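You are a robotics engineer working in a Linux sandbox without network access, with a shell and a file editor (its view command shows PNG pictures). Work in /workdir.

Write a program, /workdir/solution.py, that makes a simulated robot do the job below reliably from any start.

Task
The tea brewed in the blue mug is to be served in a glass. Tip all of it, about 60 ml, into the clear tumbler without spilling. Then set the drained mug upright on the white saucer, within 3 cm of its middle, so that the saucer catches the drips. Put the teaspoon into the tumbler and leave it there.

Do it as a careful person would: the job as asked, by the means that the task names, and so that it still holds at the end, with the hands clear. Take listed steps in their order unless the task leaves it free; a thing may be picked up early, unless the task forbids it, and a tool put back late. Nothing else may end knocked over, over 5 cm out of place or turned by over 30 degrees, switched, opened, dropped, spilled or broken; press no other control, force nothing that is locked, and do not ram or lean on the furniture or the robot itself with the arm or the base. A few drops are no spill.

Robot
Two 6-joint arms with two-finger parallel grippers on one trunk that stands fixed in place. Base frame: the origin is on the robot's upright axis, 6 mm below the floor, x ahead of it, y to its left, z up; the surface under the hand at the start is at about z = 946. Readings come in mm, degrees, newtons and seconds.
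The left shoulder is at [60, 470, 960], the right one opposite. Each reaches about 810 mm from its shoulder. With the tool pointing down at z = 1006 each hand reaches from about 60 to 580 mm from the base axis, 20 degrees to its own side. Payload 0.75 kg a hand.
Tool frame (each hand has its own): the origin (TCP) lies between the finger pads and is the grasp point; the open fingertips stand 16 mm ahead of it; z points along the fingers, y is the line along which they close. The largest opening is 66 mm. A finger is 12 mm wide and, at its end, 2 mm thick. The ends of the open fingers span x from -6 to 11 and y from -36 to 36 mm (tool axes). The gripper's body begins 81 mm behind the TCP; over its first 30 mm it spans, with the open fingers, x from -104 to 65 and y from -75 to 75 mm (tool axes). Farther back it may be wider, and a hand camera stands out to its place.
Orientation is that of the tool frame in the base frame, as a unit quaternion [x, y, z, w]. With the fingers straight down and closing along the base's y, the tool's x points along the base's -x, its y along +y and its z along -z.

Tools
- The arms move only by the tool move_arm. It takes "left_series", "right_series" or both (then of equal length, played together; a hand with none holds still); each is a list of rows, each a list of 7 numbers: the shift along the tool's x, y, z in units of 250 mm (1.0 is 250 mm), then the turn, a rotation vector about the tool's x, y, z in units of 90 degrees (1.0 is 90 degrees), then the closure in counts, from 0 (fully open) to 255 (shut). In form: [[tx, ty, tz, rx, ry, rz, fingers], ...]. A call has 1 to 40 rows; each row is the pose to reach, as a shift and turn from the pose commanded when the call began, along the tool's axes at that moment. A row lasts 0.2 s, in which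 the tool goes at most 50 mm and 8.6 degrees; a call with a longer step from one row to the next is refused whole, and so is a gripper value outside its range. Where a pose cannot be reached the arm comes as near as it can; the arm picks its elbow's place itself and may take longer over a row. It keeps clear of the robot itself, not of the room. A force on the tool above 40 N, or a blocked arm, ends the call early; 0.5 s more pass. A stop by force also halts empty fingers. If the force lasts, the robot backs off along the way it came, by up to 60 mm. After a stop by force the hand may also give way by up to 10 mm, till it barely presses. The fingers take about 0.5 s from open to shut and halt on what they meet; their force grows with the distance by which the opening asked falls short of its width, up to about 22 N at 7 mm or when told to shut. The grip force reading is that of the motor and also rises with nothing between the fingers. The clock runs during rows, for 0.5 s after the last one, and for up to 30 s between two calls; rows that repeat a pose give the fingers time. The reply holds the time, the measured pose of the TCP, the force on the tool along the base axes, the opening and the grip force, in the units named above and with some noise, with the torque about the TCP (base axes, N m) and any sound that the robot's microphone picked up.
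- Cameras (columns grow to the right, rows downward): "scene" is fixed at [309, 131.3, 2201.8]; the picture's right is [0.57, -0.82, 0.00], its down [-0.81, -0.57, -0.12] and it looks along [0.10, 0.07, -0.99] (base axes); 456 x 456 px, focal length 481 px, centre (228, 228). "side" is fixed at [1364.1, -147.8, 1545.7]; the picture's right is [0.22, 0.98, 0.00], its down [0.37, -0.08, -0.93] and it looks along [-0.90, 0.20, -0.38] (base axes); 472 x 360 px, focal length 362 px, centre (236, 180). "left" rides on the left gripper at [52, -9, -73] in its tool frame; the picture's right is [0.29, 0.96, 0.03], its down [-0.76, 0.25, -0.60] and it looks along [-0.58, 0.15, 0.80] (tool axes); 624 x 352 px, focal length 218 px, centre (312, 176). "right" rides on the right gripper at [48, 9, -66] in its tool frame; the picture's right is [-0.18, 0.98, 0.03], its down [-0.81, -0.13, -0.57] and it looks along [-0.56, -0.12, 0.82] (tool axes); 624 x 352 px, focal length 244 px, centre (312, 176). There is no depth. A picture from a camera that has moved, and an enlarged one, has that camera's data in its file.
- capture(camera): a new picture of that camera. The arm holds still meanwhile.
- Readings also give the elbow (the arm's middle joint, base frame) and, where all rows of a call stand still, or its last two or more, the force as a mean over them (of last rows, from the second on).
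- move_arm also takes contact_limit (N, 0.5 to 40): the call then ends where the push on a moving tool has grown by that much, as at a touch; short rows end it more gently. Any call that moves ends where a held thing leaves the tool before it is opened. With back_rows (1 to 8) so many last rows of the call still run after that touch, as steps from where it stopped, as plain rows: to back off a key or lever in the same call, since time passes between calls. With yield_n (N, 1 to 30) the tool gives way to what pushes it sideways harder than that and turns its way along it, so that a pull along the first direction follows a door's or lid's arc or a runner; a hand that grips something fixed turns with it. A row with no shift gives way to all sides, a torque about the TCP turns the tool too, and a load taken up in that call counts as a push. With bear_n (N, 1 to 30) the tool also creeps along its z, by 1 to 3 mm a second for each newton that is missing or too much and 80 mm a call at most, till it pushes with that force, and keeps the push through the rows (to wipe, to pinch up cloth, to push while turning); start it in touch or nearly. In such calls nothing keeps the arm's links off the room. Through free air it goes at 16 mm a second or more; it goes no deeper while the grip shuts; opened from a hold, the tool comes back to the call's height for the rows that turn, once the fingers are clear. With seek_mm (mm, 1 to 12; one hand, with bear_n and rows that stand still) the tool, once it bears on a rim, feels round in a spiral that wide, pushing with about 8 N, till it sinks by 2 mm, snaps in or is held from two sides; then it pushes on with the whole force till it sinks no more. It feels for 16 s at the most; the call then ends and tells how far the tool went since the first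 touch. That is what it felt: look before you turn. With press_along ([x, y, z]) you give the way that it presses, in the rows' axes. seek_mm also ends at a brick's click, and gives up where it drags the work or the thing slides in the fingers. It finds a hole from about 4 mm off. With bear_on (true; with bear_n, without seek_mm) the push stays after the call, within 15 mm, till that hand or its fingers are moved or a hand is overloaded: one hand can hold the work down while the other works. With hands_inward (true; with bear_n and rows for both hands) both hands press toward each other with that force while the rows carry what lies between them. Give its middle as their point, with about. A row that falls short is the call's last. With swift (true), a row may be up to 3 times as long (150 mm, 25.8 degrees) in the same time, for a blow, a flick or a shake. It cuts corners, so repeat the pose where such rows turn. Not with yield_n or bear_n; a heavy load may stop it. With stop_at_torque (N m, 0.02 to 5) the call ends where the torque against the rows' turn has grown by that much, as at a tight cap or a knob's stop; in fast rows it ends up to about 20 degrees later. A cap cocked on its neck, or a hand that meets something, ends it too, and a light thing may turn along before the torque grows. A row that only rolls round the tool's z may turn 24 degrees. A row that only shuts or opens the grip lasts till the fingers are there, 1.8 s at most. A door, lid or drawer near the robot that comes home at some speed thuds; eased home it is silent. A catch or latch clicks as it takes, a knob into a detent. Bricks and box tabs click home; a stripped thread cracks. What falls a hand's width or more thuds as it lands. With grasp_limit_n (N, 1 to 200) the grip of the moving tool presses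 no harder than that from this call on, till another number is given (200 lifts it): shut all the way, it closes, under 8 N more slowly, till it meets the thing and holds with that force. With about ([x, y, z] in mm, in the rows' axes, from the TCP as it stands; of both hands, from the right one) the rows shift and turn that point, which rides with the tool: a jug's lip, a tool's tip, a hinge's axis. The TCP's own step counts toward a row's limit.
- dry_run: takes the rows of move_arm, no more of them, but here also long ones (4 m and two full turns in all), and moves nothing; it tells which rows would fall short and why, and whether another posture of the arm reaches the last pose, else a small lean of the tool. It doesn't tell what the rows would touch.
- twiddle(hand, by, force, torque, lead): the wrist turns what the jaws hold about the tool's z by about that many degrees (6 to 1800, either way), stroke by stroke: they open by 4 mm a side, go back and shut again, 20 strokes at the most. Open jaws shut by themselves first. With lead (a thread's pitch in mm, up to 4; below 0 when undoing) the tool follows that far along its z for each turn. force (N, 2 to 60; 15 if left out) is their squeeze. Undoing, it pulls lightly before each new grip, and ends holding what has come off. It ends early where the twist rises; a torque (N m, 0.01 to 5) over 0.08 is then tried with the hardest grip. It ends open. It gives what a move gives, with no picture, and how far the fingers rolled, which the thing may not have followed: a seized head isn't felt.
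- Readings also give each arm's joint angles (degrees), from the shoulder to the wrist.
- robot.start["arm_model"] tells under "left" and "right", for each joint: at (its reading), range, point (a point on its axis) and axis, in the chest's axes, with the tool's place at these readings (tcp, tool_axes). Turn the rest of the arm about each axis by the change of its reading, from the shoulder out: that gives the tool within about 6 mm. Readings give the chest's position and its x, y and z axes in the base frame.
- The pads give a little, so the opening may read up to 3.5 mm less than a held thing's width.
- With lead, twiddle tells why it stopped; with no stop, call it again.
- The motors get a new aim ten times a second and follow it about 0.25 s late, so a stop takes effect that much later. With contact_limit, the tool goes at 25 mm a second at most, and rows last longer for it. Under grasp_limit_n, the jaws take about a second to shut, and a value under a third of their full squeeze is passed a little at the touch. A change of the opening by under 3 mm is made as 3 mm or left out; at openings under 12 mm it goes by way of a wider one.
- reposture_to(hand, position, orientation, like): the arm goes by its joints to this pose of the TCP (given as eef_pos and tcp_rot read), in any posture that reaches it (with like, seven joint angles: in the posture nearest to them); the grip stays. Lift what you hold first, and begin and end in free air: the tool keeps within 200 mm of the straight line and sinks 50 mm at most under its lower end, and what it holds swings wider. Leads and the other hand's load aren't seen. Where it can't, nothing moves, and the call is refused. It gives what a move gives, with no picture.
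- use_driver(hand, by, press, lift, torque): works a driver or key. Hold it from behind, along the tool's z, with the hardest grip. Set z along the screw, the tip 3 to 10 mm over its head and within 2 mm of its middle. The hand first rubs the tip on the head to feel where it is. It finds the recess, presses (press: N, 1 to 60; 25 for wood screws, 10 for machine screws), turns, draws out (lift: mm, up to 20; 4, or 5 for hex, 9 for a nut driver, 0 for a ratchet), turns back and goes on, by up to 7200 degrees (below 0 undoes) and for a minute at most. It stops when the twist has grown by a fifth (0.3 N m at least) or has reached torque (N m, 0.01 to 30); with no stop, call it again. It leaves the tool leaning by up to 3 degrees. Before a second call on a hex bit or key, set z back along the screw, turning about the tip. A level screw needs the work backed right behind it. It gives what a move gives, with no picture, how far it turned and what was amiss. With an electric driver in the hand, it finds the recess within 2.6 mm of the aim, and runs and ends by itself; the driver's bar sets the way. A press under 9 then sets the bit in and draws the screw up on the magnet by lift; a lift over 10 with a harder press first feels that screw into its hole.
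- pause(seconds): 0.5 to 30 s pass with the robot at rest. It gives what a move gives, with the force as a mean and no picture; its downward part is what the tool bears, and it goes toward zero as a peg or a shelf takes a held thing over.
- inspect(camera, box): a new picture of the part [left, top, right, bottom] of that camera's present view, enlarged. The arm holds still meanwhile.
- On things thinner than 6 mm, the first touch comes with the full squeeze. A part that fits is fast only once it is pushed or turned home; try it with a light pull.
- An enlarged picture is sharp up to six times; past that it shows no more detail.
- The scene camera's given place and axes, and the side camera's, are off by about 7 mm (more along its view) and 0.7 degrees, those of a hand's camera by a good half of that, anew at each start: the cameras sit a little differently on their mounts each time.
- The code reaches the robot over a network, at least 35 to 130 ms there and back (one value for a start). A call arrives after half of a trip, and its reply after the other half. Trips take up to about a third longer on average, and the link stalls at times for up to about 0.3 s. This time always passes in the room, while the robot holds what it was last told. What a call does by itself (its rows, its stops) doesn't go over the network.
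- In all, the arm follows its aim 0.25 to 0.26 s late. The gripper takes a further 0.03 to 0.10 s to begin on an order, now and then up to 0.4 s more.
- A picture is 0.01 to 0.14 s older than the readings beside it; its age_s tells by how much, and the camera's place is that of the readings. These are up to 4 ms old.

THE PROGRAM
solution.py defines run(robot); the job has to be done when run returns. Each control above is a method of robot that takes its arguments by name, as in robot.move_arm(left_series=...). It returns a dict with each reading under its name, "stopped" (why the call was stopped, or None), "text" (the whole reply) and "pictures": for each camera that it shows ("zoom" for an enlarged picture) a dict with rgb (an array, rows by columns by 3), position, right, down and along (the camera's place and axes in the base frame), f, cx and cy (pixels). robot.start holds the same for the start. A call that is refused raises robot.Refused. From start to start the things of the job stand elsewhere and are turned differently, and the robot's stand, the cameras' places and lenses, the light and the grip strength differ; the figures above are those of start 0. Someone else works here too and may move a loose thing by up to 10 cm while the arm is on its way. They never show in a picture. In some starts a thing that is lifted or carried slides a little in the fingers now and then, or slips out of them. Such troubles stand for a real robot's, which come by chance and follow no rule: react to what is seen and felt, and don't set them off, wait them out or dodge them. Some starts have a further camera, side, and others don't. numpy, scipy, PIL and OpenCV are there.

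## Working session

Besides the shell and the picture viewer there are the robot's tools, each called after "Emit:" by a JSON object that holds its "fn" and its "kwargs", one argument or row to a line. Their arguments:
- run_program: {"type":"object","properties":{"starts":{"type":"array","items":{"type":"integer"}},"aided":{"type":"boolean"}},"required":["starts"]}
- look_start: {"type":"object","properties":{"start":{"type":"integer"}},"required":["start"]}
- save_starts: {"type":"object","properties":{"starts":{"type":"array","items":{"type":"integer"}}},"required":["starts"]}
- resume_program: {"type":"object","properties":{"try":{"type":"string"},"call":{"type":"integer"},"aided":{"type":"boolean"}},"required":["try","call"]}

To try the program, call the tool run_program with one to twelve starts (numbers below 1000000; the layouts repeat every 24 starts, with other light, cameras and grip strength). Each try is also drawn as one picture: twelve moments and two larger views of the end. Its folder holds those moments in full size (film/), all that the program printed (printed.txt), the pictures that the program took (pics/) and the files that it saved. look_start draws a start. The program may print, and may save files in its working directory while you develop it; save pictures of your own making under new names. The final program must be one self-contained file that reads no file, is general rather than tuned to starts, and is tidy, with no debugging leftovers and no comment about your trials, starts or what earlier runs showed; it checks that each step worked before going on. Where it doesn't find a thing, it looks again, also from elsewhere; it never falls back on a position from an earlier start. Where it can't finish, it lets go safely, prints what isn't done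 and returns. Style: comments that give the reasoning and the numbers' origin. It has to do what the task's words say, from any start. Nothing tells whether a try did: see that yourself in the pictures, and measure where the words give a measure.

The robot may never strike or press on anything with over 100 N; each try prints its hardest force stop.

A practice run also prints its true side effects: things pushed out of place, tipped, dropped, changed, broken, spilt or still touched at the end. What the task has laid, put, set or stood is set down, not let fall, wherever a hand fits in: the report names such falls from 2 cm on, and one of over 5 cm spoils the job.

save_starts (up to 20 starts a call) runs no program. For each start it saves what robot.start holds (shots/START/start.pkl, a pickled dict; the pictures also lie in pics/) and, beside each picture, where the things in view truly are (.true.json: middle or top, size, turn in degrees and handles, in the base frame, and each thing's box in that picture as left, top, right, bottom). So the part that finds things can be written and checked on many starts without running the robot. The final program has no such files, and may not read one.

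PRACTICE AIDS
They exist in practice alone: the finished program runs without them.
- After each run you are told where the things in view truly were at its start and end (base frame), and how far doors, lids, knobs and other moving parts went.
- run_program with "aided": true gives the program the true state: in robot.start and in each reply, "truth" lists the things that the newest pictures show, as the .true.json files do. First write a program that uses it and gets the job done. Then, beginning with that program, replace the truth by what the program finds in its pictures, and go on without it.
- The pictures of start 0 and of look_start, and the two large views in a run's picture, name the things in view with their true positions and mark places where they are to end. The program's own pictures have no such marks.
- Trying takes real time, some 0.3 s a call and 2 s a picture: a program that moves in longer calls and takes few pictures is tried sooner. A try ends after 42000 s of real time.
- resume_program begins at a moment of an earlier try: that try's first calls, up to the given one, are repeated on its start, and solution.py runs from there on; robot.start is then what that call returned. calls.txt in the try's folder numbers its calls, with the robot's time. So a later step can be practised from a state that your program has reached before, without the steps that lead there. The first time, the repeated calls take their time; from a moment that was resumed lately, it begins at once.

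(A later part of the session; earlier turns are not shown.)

```bash
cd /workdir && ls && wc -l src/* && cat build.sh && cat src/p1_base.py && cat src/p2_vision.py
```

```text
arm1.py
build.sh
dev0.py
devhook.py
devv.py
e1.py
e2.py
e3.py
e4.py
ed.py
kin0.py
lib0.py
m1.py
m2.py
mont.py
pics
runs
sf.py
shots
showlog.py
solution.py
src
src_bak1
start0
summ.py
t1.py
t10.py
t2.py
t3.py
t4.py
t5.py
t6.py
t6.sh
t7.py
t8.py
t9.py
tt.py
v
x1.py
x2.py
x3.py
  150 src/p1_base.py
  312 src/p2_vision.py
  299 src/p3_arm.py
  171 src/p4_table.py
  289 src/p5_plan.py
  210 src/p6_job.py
 1431 total
#!/bin/sh
cd /workdir; cat src/p[1-9]_*.py > solution.py
[ "$1" = dev ] && cat devhook.py >> solution.py
python3 -c "import ast;ast.parse(open('/workdir/solution.py').read())"; wc -l solution.py
"""Serve the tea: tip the blue mug into the tumbler, stand it on the saucer, put the spoon in the glass.

The overhead camera defines the world: each thing is found there by fitting its outline.
The arms' readings are several degrees off, so each arm keeps an estimate of its own errors,
which every look at a known thing improves. The mug is wider than the jaws and is taken as a
person would take it, with one finger through the handle. Moves are planned on a model of the
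arm; where no single grip does a step, the thing is first set down in a better place.

Lengths are in mm and angles in degrees. A pose is a 4 x 4 matrix in the base frame.
"""
import itertools
from collections import namedtuple
from operator import itemgetter

import cv2
import numpy as np
from scipy.spatial.transform import Rotation

# ---------------------------------------------------------------- the things
# Measured on enlarged pictures. Each thing's frame has its origin on the table under its axis;
# x points to the mug's handle and to the spoon's bowl.
MUG_R, MUG_FOOT_R, MUG_H = 40.0, 37.6, 95.0
# Middle line of the handle as (distance from the axis, height), and its half thickness and width.
HANDLE = np.array([(41, 75), (46, 80), (54, 82), (63.3, 77), (70, 67.6), (72.5, 57.6), (70, 44.8),
                   (62.3, 32), (53.3, 22), (42.2, 16.3)], float)
HANDLE_HALF = (4.1, 6.9)
GLASS_R, GLASS_H, GLASS_FLOOR = 39.8, 92.0, 6.0
SAUCER_R, SAUCER_H, SAUCER_FLOOR = 74.9, 19.0, 6.0
# The spoon from the handle's end to the bowl's tip: (x, half width, height of its edge).
SPOON = np.array([(-70, 0.5, 3), (-69, 2.6, 3), (-66, 4.1, 3), (-55, 4.2, 2.5), (-40, 3.9, 4.5),
                  (-20, 3.1, 7), (0, 2.3, 10), (16, 2.1, 13), (23, 3, 13.5), (26, 7.3, 12.5),
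                  (31, 11.3, 12), (38, 13.6, 11.5), (46, 14.3, 11), (54, 13, 10.5), (61, 10.3, 10),
                  (66.5, 6.6, 9.5), (69.2, 3, 9), (70, 0.5, 9)], float)
SPOON_HALF = 70.0

# ---------------------------------------------------------------- the gripper
OPENING = 66.0                      # widest opening, from the robot's data
TIP = np.array([2.8, 0.0, 16.0])    # middle between the fingertips in the tool frame, likewise

# The world's heights are counted so that the table lies here, near its height in the base frame.
# How high the overhead camera and each arm really stand above it is measured in every run.
TABLE = 940.0

UP = np.array([0.0, 0.0, 1.0])


class Trouble(Exception):
    """A step did not work; the text says what was seen or felt."""


# ---------------------------------------------------------------- geometry
def unit(v):
    return v / np.maximum(np.linalg.norm(v, axis=-1, keepdims=True), 1e-9)


def wrap(angle):
    return (angle + 180.0) % 360.0 - 180.0


def heading(angle):
    """Level unit vector(s) at that angle from x."""
    a = np.radians(angle)
    return np.stack([np.cos(a), np.sin(a), np.zeros_like(a)], -1)


def bearing(v):
    return np.degrees(np.arctan2(v[..., 1], v[..., 0]))


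def shift(x=0.0, y=0.0, z=0.0):
    pose = np.eye(4)
    pose[:3, 3] = x, y, z
    return pose


def turn(axis, angle):
    """Pose(s) turned about axis 'x', 'y' or 'z'."""
    a = np.radians(angle)
    i, j = {'x': (1, 2), 'y': (2, 0), 'z': (0, 1)}[axis]
    pose = np.zeros(np.shape(a) + (4, 4)) + np.eye(4)
    pose[..., i, i] = pose[..., j, j] = np.cos(a)
    pose[..., j, i] = np.sin(a)
    pose[..., i, j] = -np.sin(a)
    return pose


def standing(place, yaw=0.0):
    return shift(*place) @ turn('z', yaw)


def upright(pose):
    return standing(pose[:3, 3], bearing(pose[:3, 0] - np.cross(UP, pose[:3, 1])))


def placed(pose, at):
    """The pose, turned as it is, at the place of another."""
    return shift(*(at[:3, 3] - pose[:3, 3])) @ pose


def apply(pose, points):
    return points @ np.swapaxes(pose[..., :3, :3], -1, -2) + pose[..., None, :3, 3]


def nudged(pose, twist):
    """The pose shifted by twist[:3] and turned about its own origin by twist[3:] (base axes)."""
    out = pose.copy()
    out[:3, 3] += twist[:3]
    out[:3, :3] = Rotation.from_rotvec(twist[3:], degrees=True).as_matrix() @ pose[:3, :3]
    return out


def twist_between(a, b):
    """The twist for which nudged(a, twist) is b."""
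    spin = Rotation.from_matrix(b[:3, :3] @ a[:3, :3].T).as_rotvec(degrees=True)
    return np.concatenate([b[:3, 3] - a[:3, 3], spin])


def tilt_of(pose):
    return np.degrees(np.arccos(np.clip(pose[..., 2, 2], -1, 1)))


def apart(a, b):
    """Level distance between two poses."""
    return float(np.linalg.norm(a[:2, 3] - b[:2, 3]))


def sampled(poses, step, swing):
    """Straight moves through the poses, cut into steps of at most `step` mm and `swing` degrees."""
    out = [poses[0][None]]
    for a, b in zip(poses, poses[1:]):
        twist = twist_between(a, b)
        n = int(max(np.linalg.norm(twist[:3]) / step, np.linalg.norm(twist[3:]) / swing)) + 1
        parts = np.arange(1, n + 1)[:, None] / n * twist
        leg = np.tile(a, (n, 1, 1))
        leg[:, :3, 3] += parts[:, :3]
        leg[:, :3, :3] = Rotation.from_rotvec(parts[:, 3:], degrees=True).as_matrix() @ a[:3, :3]
        out.append(leg)
    return np.concatenate(out)


def resampled(line, n):
    """n points evenly spread along a polyline."""
    run = np.concatenate([[0], np.cumsum(np.linalg.norm(np.diff(line, axis=0), axis=1))])
    return np.stack([np.interp(np.linspace(0, run[-1], n), run, c) for c in line.T], 1)


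inv = np.linalg.inv
first = itemgetter(0)


# ---------------------------------------------------------------- outlines
# An outline function takes the camera's place in the thing's frame. It returns points on the
# edges seen from there, and for each the direction across the edge (square to the line of
# sight) in which the thing's shade (see View.shade) falls.
def across(points, tangents, eye, outward):
    normals = unit(np.cross(tangents, points - eye))
    return normals * np.where(np.sum(normals * outward, 1) < 0, -1, 1)[:, None]


def ring(radius, height, eye, n=60):
    out = heading(np.arange(n) * 360.0 / n)
    points = radius * out + height * UP
    return points, across(points, np.cross(UP, out), eye, out)


def joined(parts):
    return tuple(np.concatenate(column) for column in zip(*parts))


def handle_line(n):
    return np.insert(resampled(HANDLE, n), 1, 0.0, axis=1)


def mug_outline(eye):
    parts = []
    # The rim is rounded by 2 mm and the foot by 3 mm; each bounds the mug on its own side only.
    for radius, height, fillet, side in ((MUG_R, MUG_H - 2, 2.0, 1), (MUG_FOOT_R, 3.0, 3.0, -1)):
        points, normals = ring(radius - fillet, height, eye)
        seen = side * normals[:, 2] > 0
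        parts.append(((points + fillet * normals)[seen], normals[seen]))
    if unit(eye - MUG_H * UP)[2] > 0.3:
        # From above, the blue glaze ends against the white inside.
        points, normals = ring(MUG_R - 1.8, MUG_H, eye)
        parts.append((points, -normals))
    away = np.hypot(eye[0], eye[1])
    flare = MUG_FOOT_R + (MUG_R - MUG_FOOT_R) * eye[2] / MUG_H     # the wall's cone at the eye's height
    if away > flare + 1:
        along = np.linspace(0.1, 0.95, int(3 + 22 * away / np.linalg.norm(eye - MUG_H / 2 * UP)))[:, None]
        for side in (-1, 1):
            out = heading(bearing(eye) + side * np.degrees(np.arccos(flare / away)))
            wall = (MUG_R - MUG_FOOT_R) * out + MUG_H * UP
            points = MUG_FOOT_R * out + along * wall
            parts.append((points, across(points, wall, eye, out)))
    points, normals = joined(parts)

    # Where handle and body overlap in the picture, blue meets blue and there is no edge.
    line = handle_line(30)
    gaps = np.linalg.norm(np.cross(unit(points - eye)[:, None], line - eye), axis=2)
    free = gaps.min(1) > HANDLE_HALF[1] + 2
    parts = [(points[free], normals[free])]
    tangents = unit(np.gradient(line, axis=0))
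    wide = np.array([0.0, 1.0, 0.0])
    thick = np.cross(tangents, wide)
    for side in (-1, 1):
        normals = side * unit(np.cross(tangents, line - eye))
        a, b = HANDLE_HALF[0] * np.sum(normals * thick, 1), HANDLE_HALF[1] * normals[:, 1]
        bulge = HANDLE_HALF[0] * a[:, None] * thick + HANDLE_HALF[1] * b[:, None] * wide
        points = line + bulge / np.hypot(a, b)[:, None]
        sight = unit(points - eye)
        probe = points[:, None] + np.arange(-120, 120, 4.0)[:, None] * sight[:, None]
        on_body = ((np.hypot(probe[..., 0], probe[..., 1]) < MUG_R + 2)
                   & (np.abs(probe[..., 2] - MUG_H / 2) < MUG_H / 2 + 2)).any(1)
        beside = unit(points + 2 * normals - eye)
        on_handle = np.linalg.norm(np.cross(beside[:, None], line - eye), axis=2).min(1) < 5.5
        parts.append((points[~on_body & ~on_handle], normals[~on_body & ~on_handle]))
    return joined(parts)


def glass_outline(eye):
    """Clear glass shows only its rim, as a dark ring 2.4 mm wide."""
    points, normals = ring(GLASS_R - 2.4, GLASS_H - 1, eye)
    return joined([ring(GLASS_R, GLASS_H - 1, eye), (points, -normals)])


def saucer_outline(eye):
    return ring(SAUCER_R, SAUCER_H, eye, 120)


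def spoon_outline(eye):
    parts = []
    for side in (-1, 1):
        points = resampled(SPOON * (1, side, 1), 55)
        tangents = np.gradient(points, axis=0)
        parts.append((points, across(points, tangents, eye, side * np.cross(UP, tangents))))
    return joined(parts)


def finger_corners(side, opening, length):
    """Corners of one finger's end and of its section `length` mm behind it, in the tool frame.

    A finger is a wedge, 9.7 x 1.3 mm at its end. Per mm from there it widens by 0.26 mm to each
    side, its back rises by 0.3 mm and its inner face recedes by 0.05 mm, as the hand cameras show.
    """
    corners = []
    for s in (0.0, length):
        half, inner, outer = 4.85 + 0.26 * s, opening / 2 + 0.05 * s, opening / 2 + 1.3 + 0.3 * s
        corners += [(TIP[0] + x, side * y, TIP[2] - s)
                    for x, y in ((half, inner), (half, outer), (-half, outer), (-half, inner))]
    return np.array(corners)


def fingers_outline(opening):
    """Outline function for the fingers' last 38 mm, where their edges are straight."""
    edges = [(i, i + 4, 20) for i in range(4)] + [(0, 3, 6), (1, 2, 6)]

    def outline(eye):
        parts = []
        for side in (-1, 1):
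            corners = finger_corners(side, opening, 38.0)
            # Nearly shut, the two fingers show as one wedge.
            solid = corners if opening > 15 else np.concatenate([corners, corners * (1, -1, 1)])
            for i, j, n in edges:
                normal = unit(np.cross(corners[j] - corners[i], corners[i] - eye))
                rest = (solid - corners[i]) @ normal
                if rest.max() < 0.05 or rest.min() > -0.05:
                    points = corners[i] + np.linspace(0.08, 0.92, n)[:, None] * (corners[j] - corners[i])
                    parts.append((points, np.tile(-np.sign(rest.sum()) * normal, (n, 1))))
        return joined(parts)
    return outline


# For each thing: its outline, the shade in which it stands out, and the least step of that
# shade that counts as an edge (white china on a pale table gives very little).
LOOKS = {'mug': (mug_outline, 'blue', 0.10), 'glass': (glass_outline, 'dark', 0.10),
         'saucer': (saucer_outline, 'pale', 0.025), 'spoon': (spoon_outline, 'detail', 0.2)}


def counted_from(frame, look):
    """The same look with another frame of the thing as its origin."""
    outline, kind, step = look
    back = inv(frame)

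    def moved(eye):
        points, normals = outline(apply(frame, eye[None])[0])
        return apply(back, points), normals @ back[:3, :3].T
    return moved, kind, step


def disc(size):
    return cv2.getStructuringElement(cv2.MORPH_ELLIPSE, (size, size))


def values_at(image, pixels):
    at = np.round(np.clip(pixels, 0, np.array(image.shape[1::-1]) - 1)).astype(int)
    return image[at[..., 1], at[..., 0]]


class Fit:
    """A fitted pose, its information matrix (for twists as in nudged), the share of the outline
    that lies in free view, and the share of that part on which an edge was found."""

    def __init__(self, pose, information, in_view, support):
        self.pose, self.information, self.in_view, self.support = pose, information, in_view, support


class View:
    """A picture with its camera; `hidden` marks the pixels that the robot itself covers."""

    def __init__(self, rgb, pose, f, centre):
        self.rgb, self.pose, self.f, self.centre = np.asarray(rgb), pose, f, np.asarray(centre, float)
        self.hidden = np.zeros(self.rgb.shape[:2], np.uint8)

    @classmethod
    def of(cls, picture):
        pose = shift(*picture['position'])
        axes = np.stack([picture[k] for k in ('right', 'down', 'along')], 1)
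        pose[:3, :3] = Rotation.from_matrix(axes).as_matrix()
        # The given centre counts from the picture's corner, array indices from a pixel's middle.
        return cls(picture['rgb'], pose, picture['f'], (picture['cx'] - 0.5, picture['cy'] - 0.5))

    def local(self, points):
        return (points - self.pose[:3, 3]) @ self.pose[:3, :3]

    def project(self, points):
        p = self.local(points)
        return self.centre + self.f * p[..., :2] / np.maximum(p[..., 2:], 1.0)

    def ray(self, pixel):
        return self.pose[:3, :3] @ np.append((pixel - self.centre) / self.f, 1.0)

    def at_height(self, pixel, z):
        ray = self.ray(pixel)
        return self.pose[:3, 3] + ray * (z - self.pose[2, 3]) / ray[2]

    def from_above(self, low, high, z, grain):
        """The same rays as a camera looking straight down would see them, `grain` mm a pixel at
        height z. In it a level shape looks the same wherever it lies."""
        eye = self.pose[:3, 3]
        x, y = np.meshgrid(np.arange(low[0], high[0], grain), np.arange(high[1], low[1], -grain))
        pixels = self.project(np.stack([x, y, np.full_like(x, z)], -1)).astype(np.float32)
        rgb = cv2.remap(self.rgb, pixels, None, cv2.INTER_LINEAR, borderMode=cv2.BORDER_REPLICATE)
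        view = View(rgb, shift(*eye) @ turn('x', 180), (eye[2] - z) / grain,
                    ((eye[0] - low[0]) / grain, (high[1] - eye[1]) / grain))
        view.hidden = cv2.remap(self.hidden, pixels, None, cv2.INTER_NEAREST, borderValue=1)
        return view

    def shade(self, kind):
        """Logarithms make steps independent of brightness and colour cast; 12 tames the grain."""
        logs = np.log(self.rgb.astype(np.float32) + 12)
        r, g, b = np.moveaxis(logs, 2, 0)
        if kind == 'detail':
            # Polished steel may be lighter or darker than the table, but it is full of sharp detail,
            # which table and shadows lack. Closing fills the smooth spots between.
            sharp = cv2.morphologyEx(cv2.GaussianBlur(logs, (0, 0), 0.7), cv2.MORPH_GRADIENT, disc(3)).mean(2)
            grain = np.median(sharp[self.hidden == 0]) if not self.hidden.all() else 0.0
            sharp = np.clip((sharp - grain) / (0.12 + 2 * grain), 0, 1) ** 1.5 * (self.hidden == 0)
            return cv2.erode(cv2.dilate(sharp, disc(17)), disc(19))
        if kind == 'blue':
            # Cut off at the table's level, so that the brown tea makes no edge of its own.
            return np.maximum(b - (r + g) / 2, -0.3)
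        return {'dark': -(r + g) / 2, 'pale': b, 'brown': r - b}[kind]

    def shows(self, pixels, border=3):
        inside = (pixels >= border) & (pixels < np.array(self.hidden.shape[::-1]) - border)
        return inside.all(-1) & (values_at(self.hidden, pixels) == 0)

    def trace(self, outline, pose):
        """The outline at that pose: points in space, their pixels, and normals in the picture."""
        points, normals = outline((inv(pose) @ self.pose)[:3, 3])
        points, normals = apply(pose, points), normals @ pose[:3, :3].T
        pixels = self.project(points)
        return points, pixels, unit(self.project(points + 0.1 * normals) - pixels)

    def slopes(self, kind, step, blur):
        """Direction in which the shade falls at each pixel: of length 1 at edges, near 0 elsewhere.
        Soft changes, such as a lamp's glare, are taken out first."""
        shade = self.shade(kind)
        shade = cv2.GaussianBlur(shade, (0, 0), blur) - cv2.GaussianBlur(shade, (0, 0), 4 * blur)
        dv, du = np.gradient(shade)
        weight = (self.hidden == 0) / np.sqrt(du ** 2 + dv ** 2 + (0.4 * step / blur) ** 2)
        return np.dstack([-du * weight, -dv * weight]).astype(np.float32)

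    def search(self, look, poses, reach, blur, count=1):
        """Slide the outline at each pose over the picture, by up to `reach` pixels each way.
        Returns the best places as (agreement from -1 to 1, pose), best first."""
        outline, kind, step = look
        stride = max(1, int(blur))
        reach = np.broadcast_to(np.asarray(reach, int) // stride * stride, 2)
        size = np.array(self.hidden.shape[::-1])
        field = np.pad(self.slopes(kind, step, blur), [(2 * reach[1],) * 2, (2 * reach[0],) * 2, (0, 0)])
        du, dv = np.ascontiguousarray(np.moveaxis(field, 2, 0))
        best = which = None
        for k, pose in enumerate(poses):
            _, pixels, normals = self.trace(outline, pose)
            score = np.zeros(2 * reach[::-1] // stride + 1, np.float32)
            for (u, v), (a, b) in zip(np.round(pixels).astype(int) + reach, normals.astype(np.float32)):
                if 0 <= u < size[0] + 2 * reach[0] and 0 <= v < size[1] + 2 * reach[1]:
                    window = np.s_[v:v + 2 * reach[1] + 1:stride, u:u + 2 * reach[0] + 1:stride]
                    score += a * du[window] + b * dv[window]
            score /= len(pixels)
            if best is None:
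                best, which = score, np.zeros(score.shape, int)
            which[score > best] = k
            best = np.maximum(best, score)
        found = []
        for _ in range(count):
            v, u = np.unravel_index(np.argmax(best), best.shape)
            pose = poses[which[v, u]]
            depth = self.local(self.trace(outline, pose)[0])[:, 2].mean()
            move = self.pose[:3, :2] @ (np.array([u, v]) * stride - reach) * depth / self.f
            found.append((float(best[v, u]), shift(*move) @ pose))
            cv2.circle(best, (int(u), int(v)), int(40 * self.f / depth / stride), -1.0, -1)
        return found

    def edges(self, shade, step, pixels, normals, reach):
        """Offset along each normal to the best edge within `reach` pixels, and whether there is one."""
        t = np.arange(-reach - 1.5, reach + 1.6, 0.5)
        at = (pixels[:, None] + t[:, None] * normals[:, None]).astype(np.float32)
        values = cv2.remap(shade, at, None, cv2.INTER_LINEAR, borderMode=cv2.BORDER_REPLICATE)
        fall, t = values[:, :-4] - values[:, 4:], t[2:-2]
        peak = (fall[:, 1:-1] >= fall[:, :-2]) & (fall[:, 1:-1] >= fall[:, 2:])
        # Of two like edges the nearer wins.
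        k = 1 + np.argmax(peak * fall[:, 1:-1] * (1 - 0.5 * (t[1:-1] / reach) ** 2), 1)
        rows = np.arange(len(k))
        a, b, c = fall[rows, k - 1], fall[rows, k], fall[rows, k + 1]
        offset = t[k] + np.clip(0.25 * (c - a) / np.maximum(2 * b - a - c, 1e-6), -0.25, 0.25)
        return offset, peak[rows, k - 1] & (b > 0.6 * step)

    def fit(self, look, guess, sigma, slack=4.0):
        """Draw the outline onto the picture's edges, from a guess within `slack` mm of them.
        sigma holds how far each part of the twist may plausibly be from the guess."""
        outline, kind, step = look
        shade = cv2.GaussianBlur(self.shade(kind), (0, 0), 0.9)
        prior = np.diag(np.asarray(sigma, float) ** -2)
        pose, information = guess, np.zeros((6, 6))
        for share in (1, 1, 0.8, 0.65, 0.5, 0.4, 0.3, 0.25, 0.2):
            points, pixels, normals = self.trace(outline, pose)
            free = self.shows(pixels)
            if free.sum() < 12:
                return Fit(guess, np.zeros((6, 6)), 0.0, 0.0)
            points, pixels, normals = points[free], pixels[free], normals[free]
            scale = self.f / self.local(points)[:, 2].mean()
            reach = max(2.5, share * slack * scale)
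            offset, found = self.edges(shade, step, pixels, normals, reach)
            pull = np.stack([np.sum((self.project(points + 0.1 * e) - pixels) * normals, 1) / 0.1
                             for e in np.eye(3)], 1)
            jacobian = np.hstack([pull, np.radians(np.cross(points - pose[:3, 3], pull))])
            # Neighbouring points err together, so a whole outline counts as about 20 measurements,
            # each as good as the model (0.3 mm) and the pixel grid allow.
            noise = np.hypot(0.3 * scale, 0.3)
            move = np.zeros(6)
            for _ in range(3):
                miss = (offset - jacobian @ move) / max(1.5 * noise, 0.3 * reach)
                weight = found / (1 + miss ** 2) ** 2 * 20 / len(free) / noise ** 2
                information = jacobian.T @ (weight[:, None] * jacobian)
                move = np.linalg.solve(information + prior,
                                       jacobian.T @ (weight * offset) - prior @ twist_between(guess, pose))
            pose = nudged(pose, move)
        close = found & (np.abs(offset - jacobian @ move) < 3 * noise)
        return Fit(pose, information, free.mean(), close.mean())
```

```bash
cd /workdir && cat src/p3_arm.py
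```

```text
# ---------------------------------------------------------------- the arms
# Link lengths, and the angle by which the upper arm is cranked, from the robot's arm model.
UPPER_ARM, FOREARM, HAND, CRANK = 305.9, 300.0, 200.0, 11.23
FIRM = 200.0                    # as a limit of the squeeze, this lifts it
MOVING = [0, 1, 3, 4, 5, 6]     # the readings list seven joints, of which the third is fixed


def forward(q):
    """Poses of elbow, wrist and tool, counted from the shoulder."""
    elbow = turn('z', q[0]) @ turn('y', q[1] + CRANK) @ shift(z=UPPER_ARM)
    wrist = elbow @ turn('y', q[2] - CRANK) @ shift(z=FOREARM)
    return elbow, wrist, wrist @ turn('z', q[3]) @ turn('y', q[4]) @ turn('z', q[5]) @ shift(z=HAND)


def inverse(tool, branch):
    """Joint angles for tool pose(s) counted from the shoulder, with the elbow up and the wrist bent
    to the side that branch (1 or -1) names. Out of reach, the elbow comes out straight."""
    wrist = tool[..., :3, 3] - HAND * tool[..., :3, 2]
    cosine = (np.sum(wrist ** 2, -1) - UPPER_ARM ** 2 - FOREARM ** 2) / (2 * UPPER_ARM * FOREARM)
    bend = np.arccos(np.clip(cosine, -1, 1))
    lean = (np.arctan2(np.hypot(wrist[..., 0], wrist[..., 1]), wrist[..., 2])
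            - np.arctan2(FOREARM * np.sin(bend), UPPER_ARM + FOREARM * np.cos(bend)))
    m = turn('y', -np.degrees(lean + bend)) @ turn('z', -bearing(wrist)) @ tool
    q = np.stack([np.radians(bearing(wrist)), lean, bend,
                  np.arctan2(branch * m[..., 1, 2], branch * m[..., 0, 2]),
                  branch * np.arccos(np.clip(m[..., 2, 2], -1, 1)),
                  np.arctan2(branch * m[..., 2, 1], -branch * m[..., 2, 0])], -1)
    return np.degrees(q) + (0, -CRANK, CRANK, 0, 0, 0)


def sag(q, load):
    """Degrees by which shoulder and elbow give way: each link's weight times its lever, with the
    factors taken from the readings. load is the share of the mug's weight that hangs on the hand."""
    lean, pitch, roll, bend = np.radians([q[..., 1] + CRANK, q[..., 1] + q[..., 2], q[..., 3], q[..., 4]])
    elbow = UPPER_ARM * np.sin(lean)
    wrist = elbow + FOREARM * np.sin(pitch)
    tool = wrist + HAND * (np.cos(bend) * np.sin(pitch) + np.sin(bend) * np.cos(roll) * np.cos(pitch))
    return np.array([1.42 * elbow + 1.63 * wrist + (0.85 + 1.25 * load) * tool,
                     (0.9 + 1.1 * load) * (tool - elbow)]) / 1000


def hand_balls(opening):
    """Balls (x, y, z, radius) in the tool frame that cover fingers, rails, camera, motor and bracket."""
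    balls = [(TIP[0] + a * x, side * (opening / 2 + y), TIP[2] - s, r) for a in (-1, 1) for side in (-1, 1)
             for s, x, y, r in ((6, 3, 1, 3), (17, 5, 4, 5), (30, 7, 7, 7), (45, 10, 12, 9), (64, 15, 15, 12))]
    balls += [(x, y, -90, 17) for x in (-8, 8) for y in (-62, -40, -15, 15, 40, 62)]
    balls += [(55, y, -81, 16) for y in (-14, 0, 14)]
    balls += [(0, 0, z, 36) for z in (-125, -160, -200)]
    return np.array(balls + [(-45, 0, -125, 24), (-78, 0, -115, 32), (-78, 0, -140, 32)], float)


class Arm:
    """One arm, moved in world poses.

    Two errors stand between a command and the tool. The soft joints stop short of their aim; that
    shows in the readings and is made up for in `follow`. And the tool is not where the readings
    put it; that is estimated from pictures (`learn`). The estimate, `error`, holds an offset on each
    joint, a shift of the whole arm against the overhead camera's world, and the twist by which a
    held thing has slid in the fingers.
    """

    # Waist, shoulder and elbow stay this many degrees behind their aim, whichever way they move.
    FRICTION = np.array([0.15, 1.15, 0.55])

    def __init__(self, robot, side):
        self.robot, self.side = robot, side
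        model = robot.start['arm_model'][side]
        self.shoulder = np.add(robot.start['chest position'], model['point'][1])
        # The left arm counts its three rolling joints the other way round.
        self.signs = np.where([1, 0, 0, 1, 0, 1], np.sign(model['axis'][0][2]), 1)
        self.error = np.zeros(15)
        # The robot's data give 2 to 6 degrees at the hand, and some 15 mm for the overhead camera.
        self.doubt = np.diag(np.array([0.8, 0.8, 0.8, 2.5, 2.5, 2.5, 12, 12, 8] + [1] * 6) ** 2)
        self.opening, self.squeeze = OPENING, FIRM
        self.load = 0.0
        self.strength = 2.73            # the sag at which the shoulder's motor can no longer raise the arm
        self.sense = np.zeros(3)        # the way in which each big joint moved last
        self.droop = np.zeros(3)        # what the sag formula misses in each big joint
        self.trim = np.zeros(3)         # where the wrist's play puts the TCP
        self.q = np.array(model['at'])[MOVING] * self.signs
        self.read(robot.start)
        self.command = self.reading
        self.goal = self.rest = self.pose
        self.mount = self.find_mount(robot.start['pictures'][side])

    def read(self, reply):
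        self.reading = shift(*reply[self.side + '_eef_pos'])
        self.reading[:3, :3] = Rotation.from_quat(reply[self.side + '_tcp_rot']).as_matrix()
        self.branch = 1 if reply[self.side + '_joint angles'][5] >= 0 else -1
        q = inverse(shift(*-self.shoulder) @ self.reading, self.branch)
        # The errors change with the posture, so the doubt grows with each joint's travel.
        travel = np.abs(wrap(q - self.q))
        self.doubt[:6, :6] += np.diag(travel * np.repeat([0.004, 0.012], 3))
        self.doubt[6:9, 6:9] += np.eye(3) * min(travel.sum() / 10, 1)
        self.q = q
        self.width = reply[self.side + '_grip_width']

    def links(self, error):
        return shift(*(self.shoulder + error[6:9])) @ np.array(forward(self.q + error[:6]))

    @property
    def pose(self):
        """Where the tool is believed to be."""
        return self.links(self.error)[2]

    def bear(self, load):
        """Under the mug's weight the wrist gives by some degrees more than its readings show."""
        self.doubt[:6, :6] += abs(load - self.load) * np.diag([0, 0.3, 0.3, 2, 1.5, 4]) ** 2
        self.load, self.droop = load, np.zeros(3)

    def slip(self, error):
        return nudged(np.eye(4), error[9:])

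    def allow_slip(self, sigma, anew=False):
        """Widen the doubt in how the held thing sits."""
        if anew:
            self.error[9:], self.doubt[9:], self.doubt[:, 9:] = 0.0, 0.0, 0.0
        self.doubt[9:, 9:] += np.diag(np.square(sigma))

    def joints(self, poses, branch):
        """The joint readings that put the tool at these world poses."""
        return inverse(shift(*-(self.shoulder + self.error[6:9])) @ poses, branch) - self.error[:6]

    def pose_at(self, q):
        return shift(*(self.shoulder + self.error[6:9])) @ forward(q + self.error[:6])[2]

    def balls(self):
        """Balls that cover the whole arm as it stands."""
        elbow, wrist, tool = self.links(self.error)
        hand = hand_balls(self.width)
        limbs = resampled(np.array([self.shoulder, elbow[:3, 3], wrist[:3, 3]]), 24)
        return np.vstack([np.c_[apply(tool, hand[:, :3]), hand[:, 3]], np.c_[limbs, np.full(24, 38.0)]])

    # ------------------------------------------------------------ seeing
    def find_mount(self, picture):
        """The camera sits some 4 mm off its stated place; the open fingers in its picture tell where."""
        view = View.of(picture)
        view.pose = inv(self.reading) @ view.pose
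        look = (fingers_outline(self.width), 'dark', 0.15)
        guess = view.search(look, [shift(*(d * view.pose[:3, 2])) for d in range(-15, 16, 3)], 40, 2)[0][1]
        fit = view.fit(look, guess, [5, 5, 5, 0.01, 0.01, 0.01], 3)
        return inv(fit.pose) @ view.pose if fit.support > 0.5 else view.pose

    def view(self):
        view = View.of(self.robot.capture(camera=self.side)['pictures'][self.side])
        view.pose = self.mount
        for side in (-1, 1):
            # Behind the wedge a finger bulges, most of all toward the camera.
            wedge = finger_corners(side, self.width, 46)
            root = [(x, side * (self.width / 2 + y), z) for x, z in ((29, -48), (29, -60), (-22, -60))
                    for y in (4, 25)]
            for part in (wedge, np.vstack([wedge[4:], root])):
                cv2.fillConvexPoly(view.hidden, cv2.convexHull(view.project(part).astype(np.int32)), 1)
        view.hidden = cv2.dilate(view.hidden, np.ones((9, 9), np.uint8))
        view.pose = self.pose @ self.mount
        return view

    def scatter(self):
        """How far the TCP may be from where it is believed to be (one sigma, the worst way)."""
        slope = np.stack([self.links(self.error + e)[2, :3, 3] - self.pose[:3, 3] for e in np.eye(15)], 1)
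        return float(np.sqrt(np.linalg.eigvalsh(slope @ self.doubt @ slope.T)[-1]))

    def learn(self, expect, fit, view, sigma):
        """Kalman update of the arm's errors. expect(error) is the pose that the fit should have given.
        sigma is the doubt in it that has nothing to do with the arm; its distance from the camera
        comes from its size in the picture and is good to 1 % only."""
        now = expect(self.error)
        slope = np.stack([twist_between(now, expect(self.error + 0.01 * e)) / 0.01 for e in np.eye(15)], 1)
        depth = np.append(0.01 * (fit.pose - view.pose)[:3, 3], np.zeros(3))
        noise = np.diag(np.square(sigma)) + np.outer(depth, depth)
        weight = fit.information @ inv(np.eye(6) + noise @ fit.information)
        self.doubt = inv(inv(self.doubt) + slope.T @ weight @ slope)
        self.error = self.error + self.doubt @ slope.T @ weight @ twist_between(now, fit.pose)

    # ------------------------------------------------------------ moving
    def aim(self, q):
        """The command that brings the readings to q. The wrist sags too, by under a degree."""
        ahead = self.sense * self.FRICTION - np.append(0, sag(q, self.load)) - self.droop
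        aimed = forward(q + np.append(ahead, np.zeros(3)))[2]
        lift = (0.65 + 0.3 * self.load) * np.cross(aimed[:3, 2], UP)
        return nudged(aimed @ shift(z=-HAND), np.append(self.shoulder, lift)) @ shift(z=HAND)

    def send(self, commands):
        """Returns why the robot stopped, or None."""
        closure = int(round(255 * (1 - self.opening / OPENING)))
        rows = [(twist_between(np.eye(4), inv(self.command) @ c) / np.repeat([250, 90], 3)).tolist() + [closure]
                for c in commands]
        reply = self.robot.move_arm(grasp_limit_n=self.squeeze, **{self.side + '_series': rows})
        self.read(reply)
        self.command = commands[-1]
        if reply['stopped']:
            # Rows now count from a pose that the reply doesn't give. Naming one sets that right.
            self.sense, self.command = np.zeros(3), self.reading
            self.reposture(self.q)
        return reply['stopped']

    def reposture(self, q):
        """Go by the joints. Returns whether the arm got there."""
        target = self.aim(q)
        try:
            reply = self.robot.reposture_to(
                hand=self.side, position=target[:3, 3].tolist(), like=np.insert(q * self.signs, 2, 0.0).tolist(),
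                orientation=Rotation.from_matrix(target[:3, :3]).as_quat().tolist())
        except self.robot.Refused:
            return False
        self.read(reply)
        self.command = self.reading if reply['stopped'] else target
        return not reply['stopped']

    def follow(self, path, touching=False):
        """Play tool poses, one a row. Returns why the robot stopped, or None."""
        commands, last = [self.command], self.q
        for q in self.joints(shift(*-self.trim) @ path, self.branch):
            # A joint counts as moving the other way once it has gone 0.25 degrees back.
            self.sense = np.clip(self.sense + (q - last)[:3] / 0.125, -1, 1)
            # The less strength the shoulder has to spare, the fewer degrees it can rise in a row.
            rise = max(2.4 * (self.strength + 0.15 - sag(q, self.load)[0]), 0.5)
            for between in np.linspace(q - wrap(q - last), q, int(max(last[1] - q[1], 0) / rise) + 2)[1:]:
                commands += list(sampled([commands[-1], self.aim(between)], 45, 8)[1:])
            last = q
        # A call takes 40 rows, and its turn has to stay short of half a revolution.
        commands = commands[1:]
        while commands:
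            swings = [np.linalg.norm(twist_between(self.command, c)[3:]) for c in commands[:40]]
            n = next((k for k, swing in enumerate(swings) if swing > 160), len(swings))
            stopped = self.send(commands[:n])
            if stopped:
                return stopped
            commands = commands[n:]
        if not touching:
            self.droop += 0.5 * np.clip((self.q - last)[:3], -0.8, 0.8) * (np.abs(self.sense) == 1)
            play = HAND * (self.reading[:3, 2] - forward(np.append(self.q[:3], last[3:]))[2][:3, 2])
            self.trim += 0.7 * (np.clip(play, -5, 5) - self.trim)
        return None

    def go(self, poses, speed=100.0, spin=25.0, touching=False):
        """Move straight through the poses at that many mm and degrees a second."""
        ahead = list(poses)
        # Friction alone can read as 40 N when the arm is stretched, so a first stop is followed by
        # a slower try. A real obstacle stops that one too.
        for pace in (1.0, 0.4):
            path = sampled([self.pose] + ahead, 0.2 * speed * pace, 0.2 * spin * pace)[1:]
            stopped = self.follow(path, touching)
            if not stopped:
                return
            if 'force' not in stopped:
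                break
            here = self.pose
            ahead = list(path[np.argmin([np.linalg.norm(twist_between(here, p) * np.repeat([1, 3], 3))
                                         for p in path]):])
        raise Trouble(f'the {self.side} arm {stopped}')

    def settle(self, pose, within, speed=50.0):
        """Go to a pose in free air, and again while the readings are more than `within` mm off."""
        for _ in range(3):
            self.go([pose], speed)
            if np.linalg.norm(twist_between(self.pose, pose)[:3]) < within:
                return

    def touch_down(self, start):
        """Lower the tool from a pose till it, or what it holds, rests on something. The force
        reading drowns in friction, but the soft joints then stay behind, at about 0.5 N a mm."""
        for depth in range(4, 49, 4):
            self.go([shift(z=-depth) @ start], 12.0, touching=True)
            if self.pose[2, 3] - start[2, 3] + depth > 5.0:
                return
        raise Trouble(f'the {self.side} hand met nothing on its way down')

    def relax(self):
        """Stay in place without pressing on anything."""
        self.sense = np.zeros(3)
        self.send([self.aim(self.q)])

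    def wait(self, seconds):
        self.read(self.robot.pause(seconds=seconds))

    def set_opening(self, opening):
        self.opening = opening
        # A stop halts the fingers as well.
        if self.send([self.command] * 3):
            self.send([self.command] * 3)

    def swing_to(self, pose, branch):
        """Go by the joints, high above the table: only so can the wrist change to its other side."""
        q = self.joints(pose, branch)
        for share in (0.3, 0.5, 0.7, 1.0):
            self.sense = np.sign(q - self.q)[:3]
            self.droop, self.trim = np.zeros(3), np.zeros(3)
            if self.reposture(q):
                break
            # The robot may find a way from nearer by, so go part of it with the wrist on its present side.
            nearer = self.q + share * (q - self.q)
            nearer[4] = self.branch * max(self.branch * nearer[4], 11)
            steps = np.linspace(self.q, nearer, int(np.abs(nearer - self.q).max() / 4) + 2)[1:]
            self.go([self.pose_at(step) for step in steps], 200.0, 35.0)
        if self.branch != branch:
            raise Trouble(f'the {self.side} wrist did not turn over')
```

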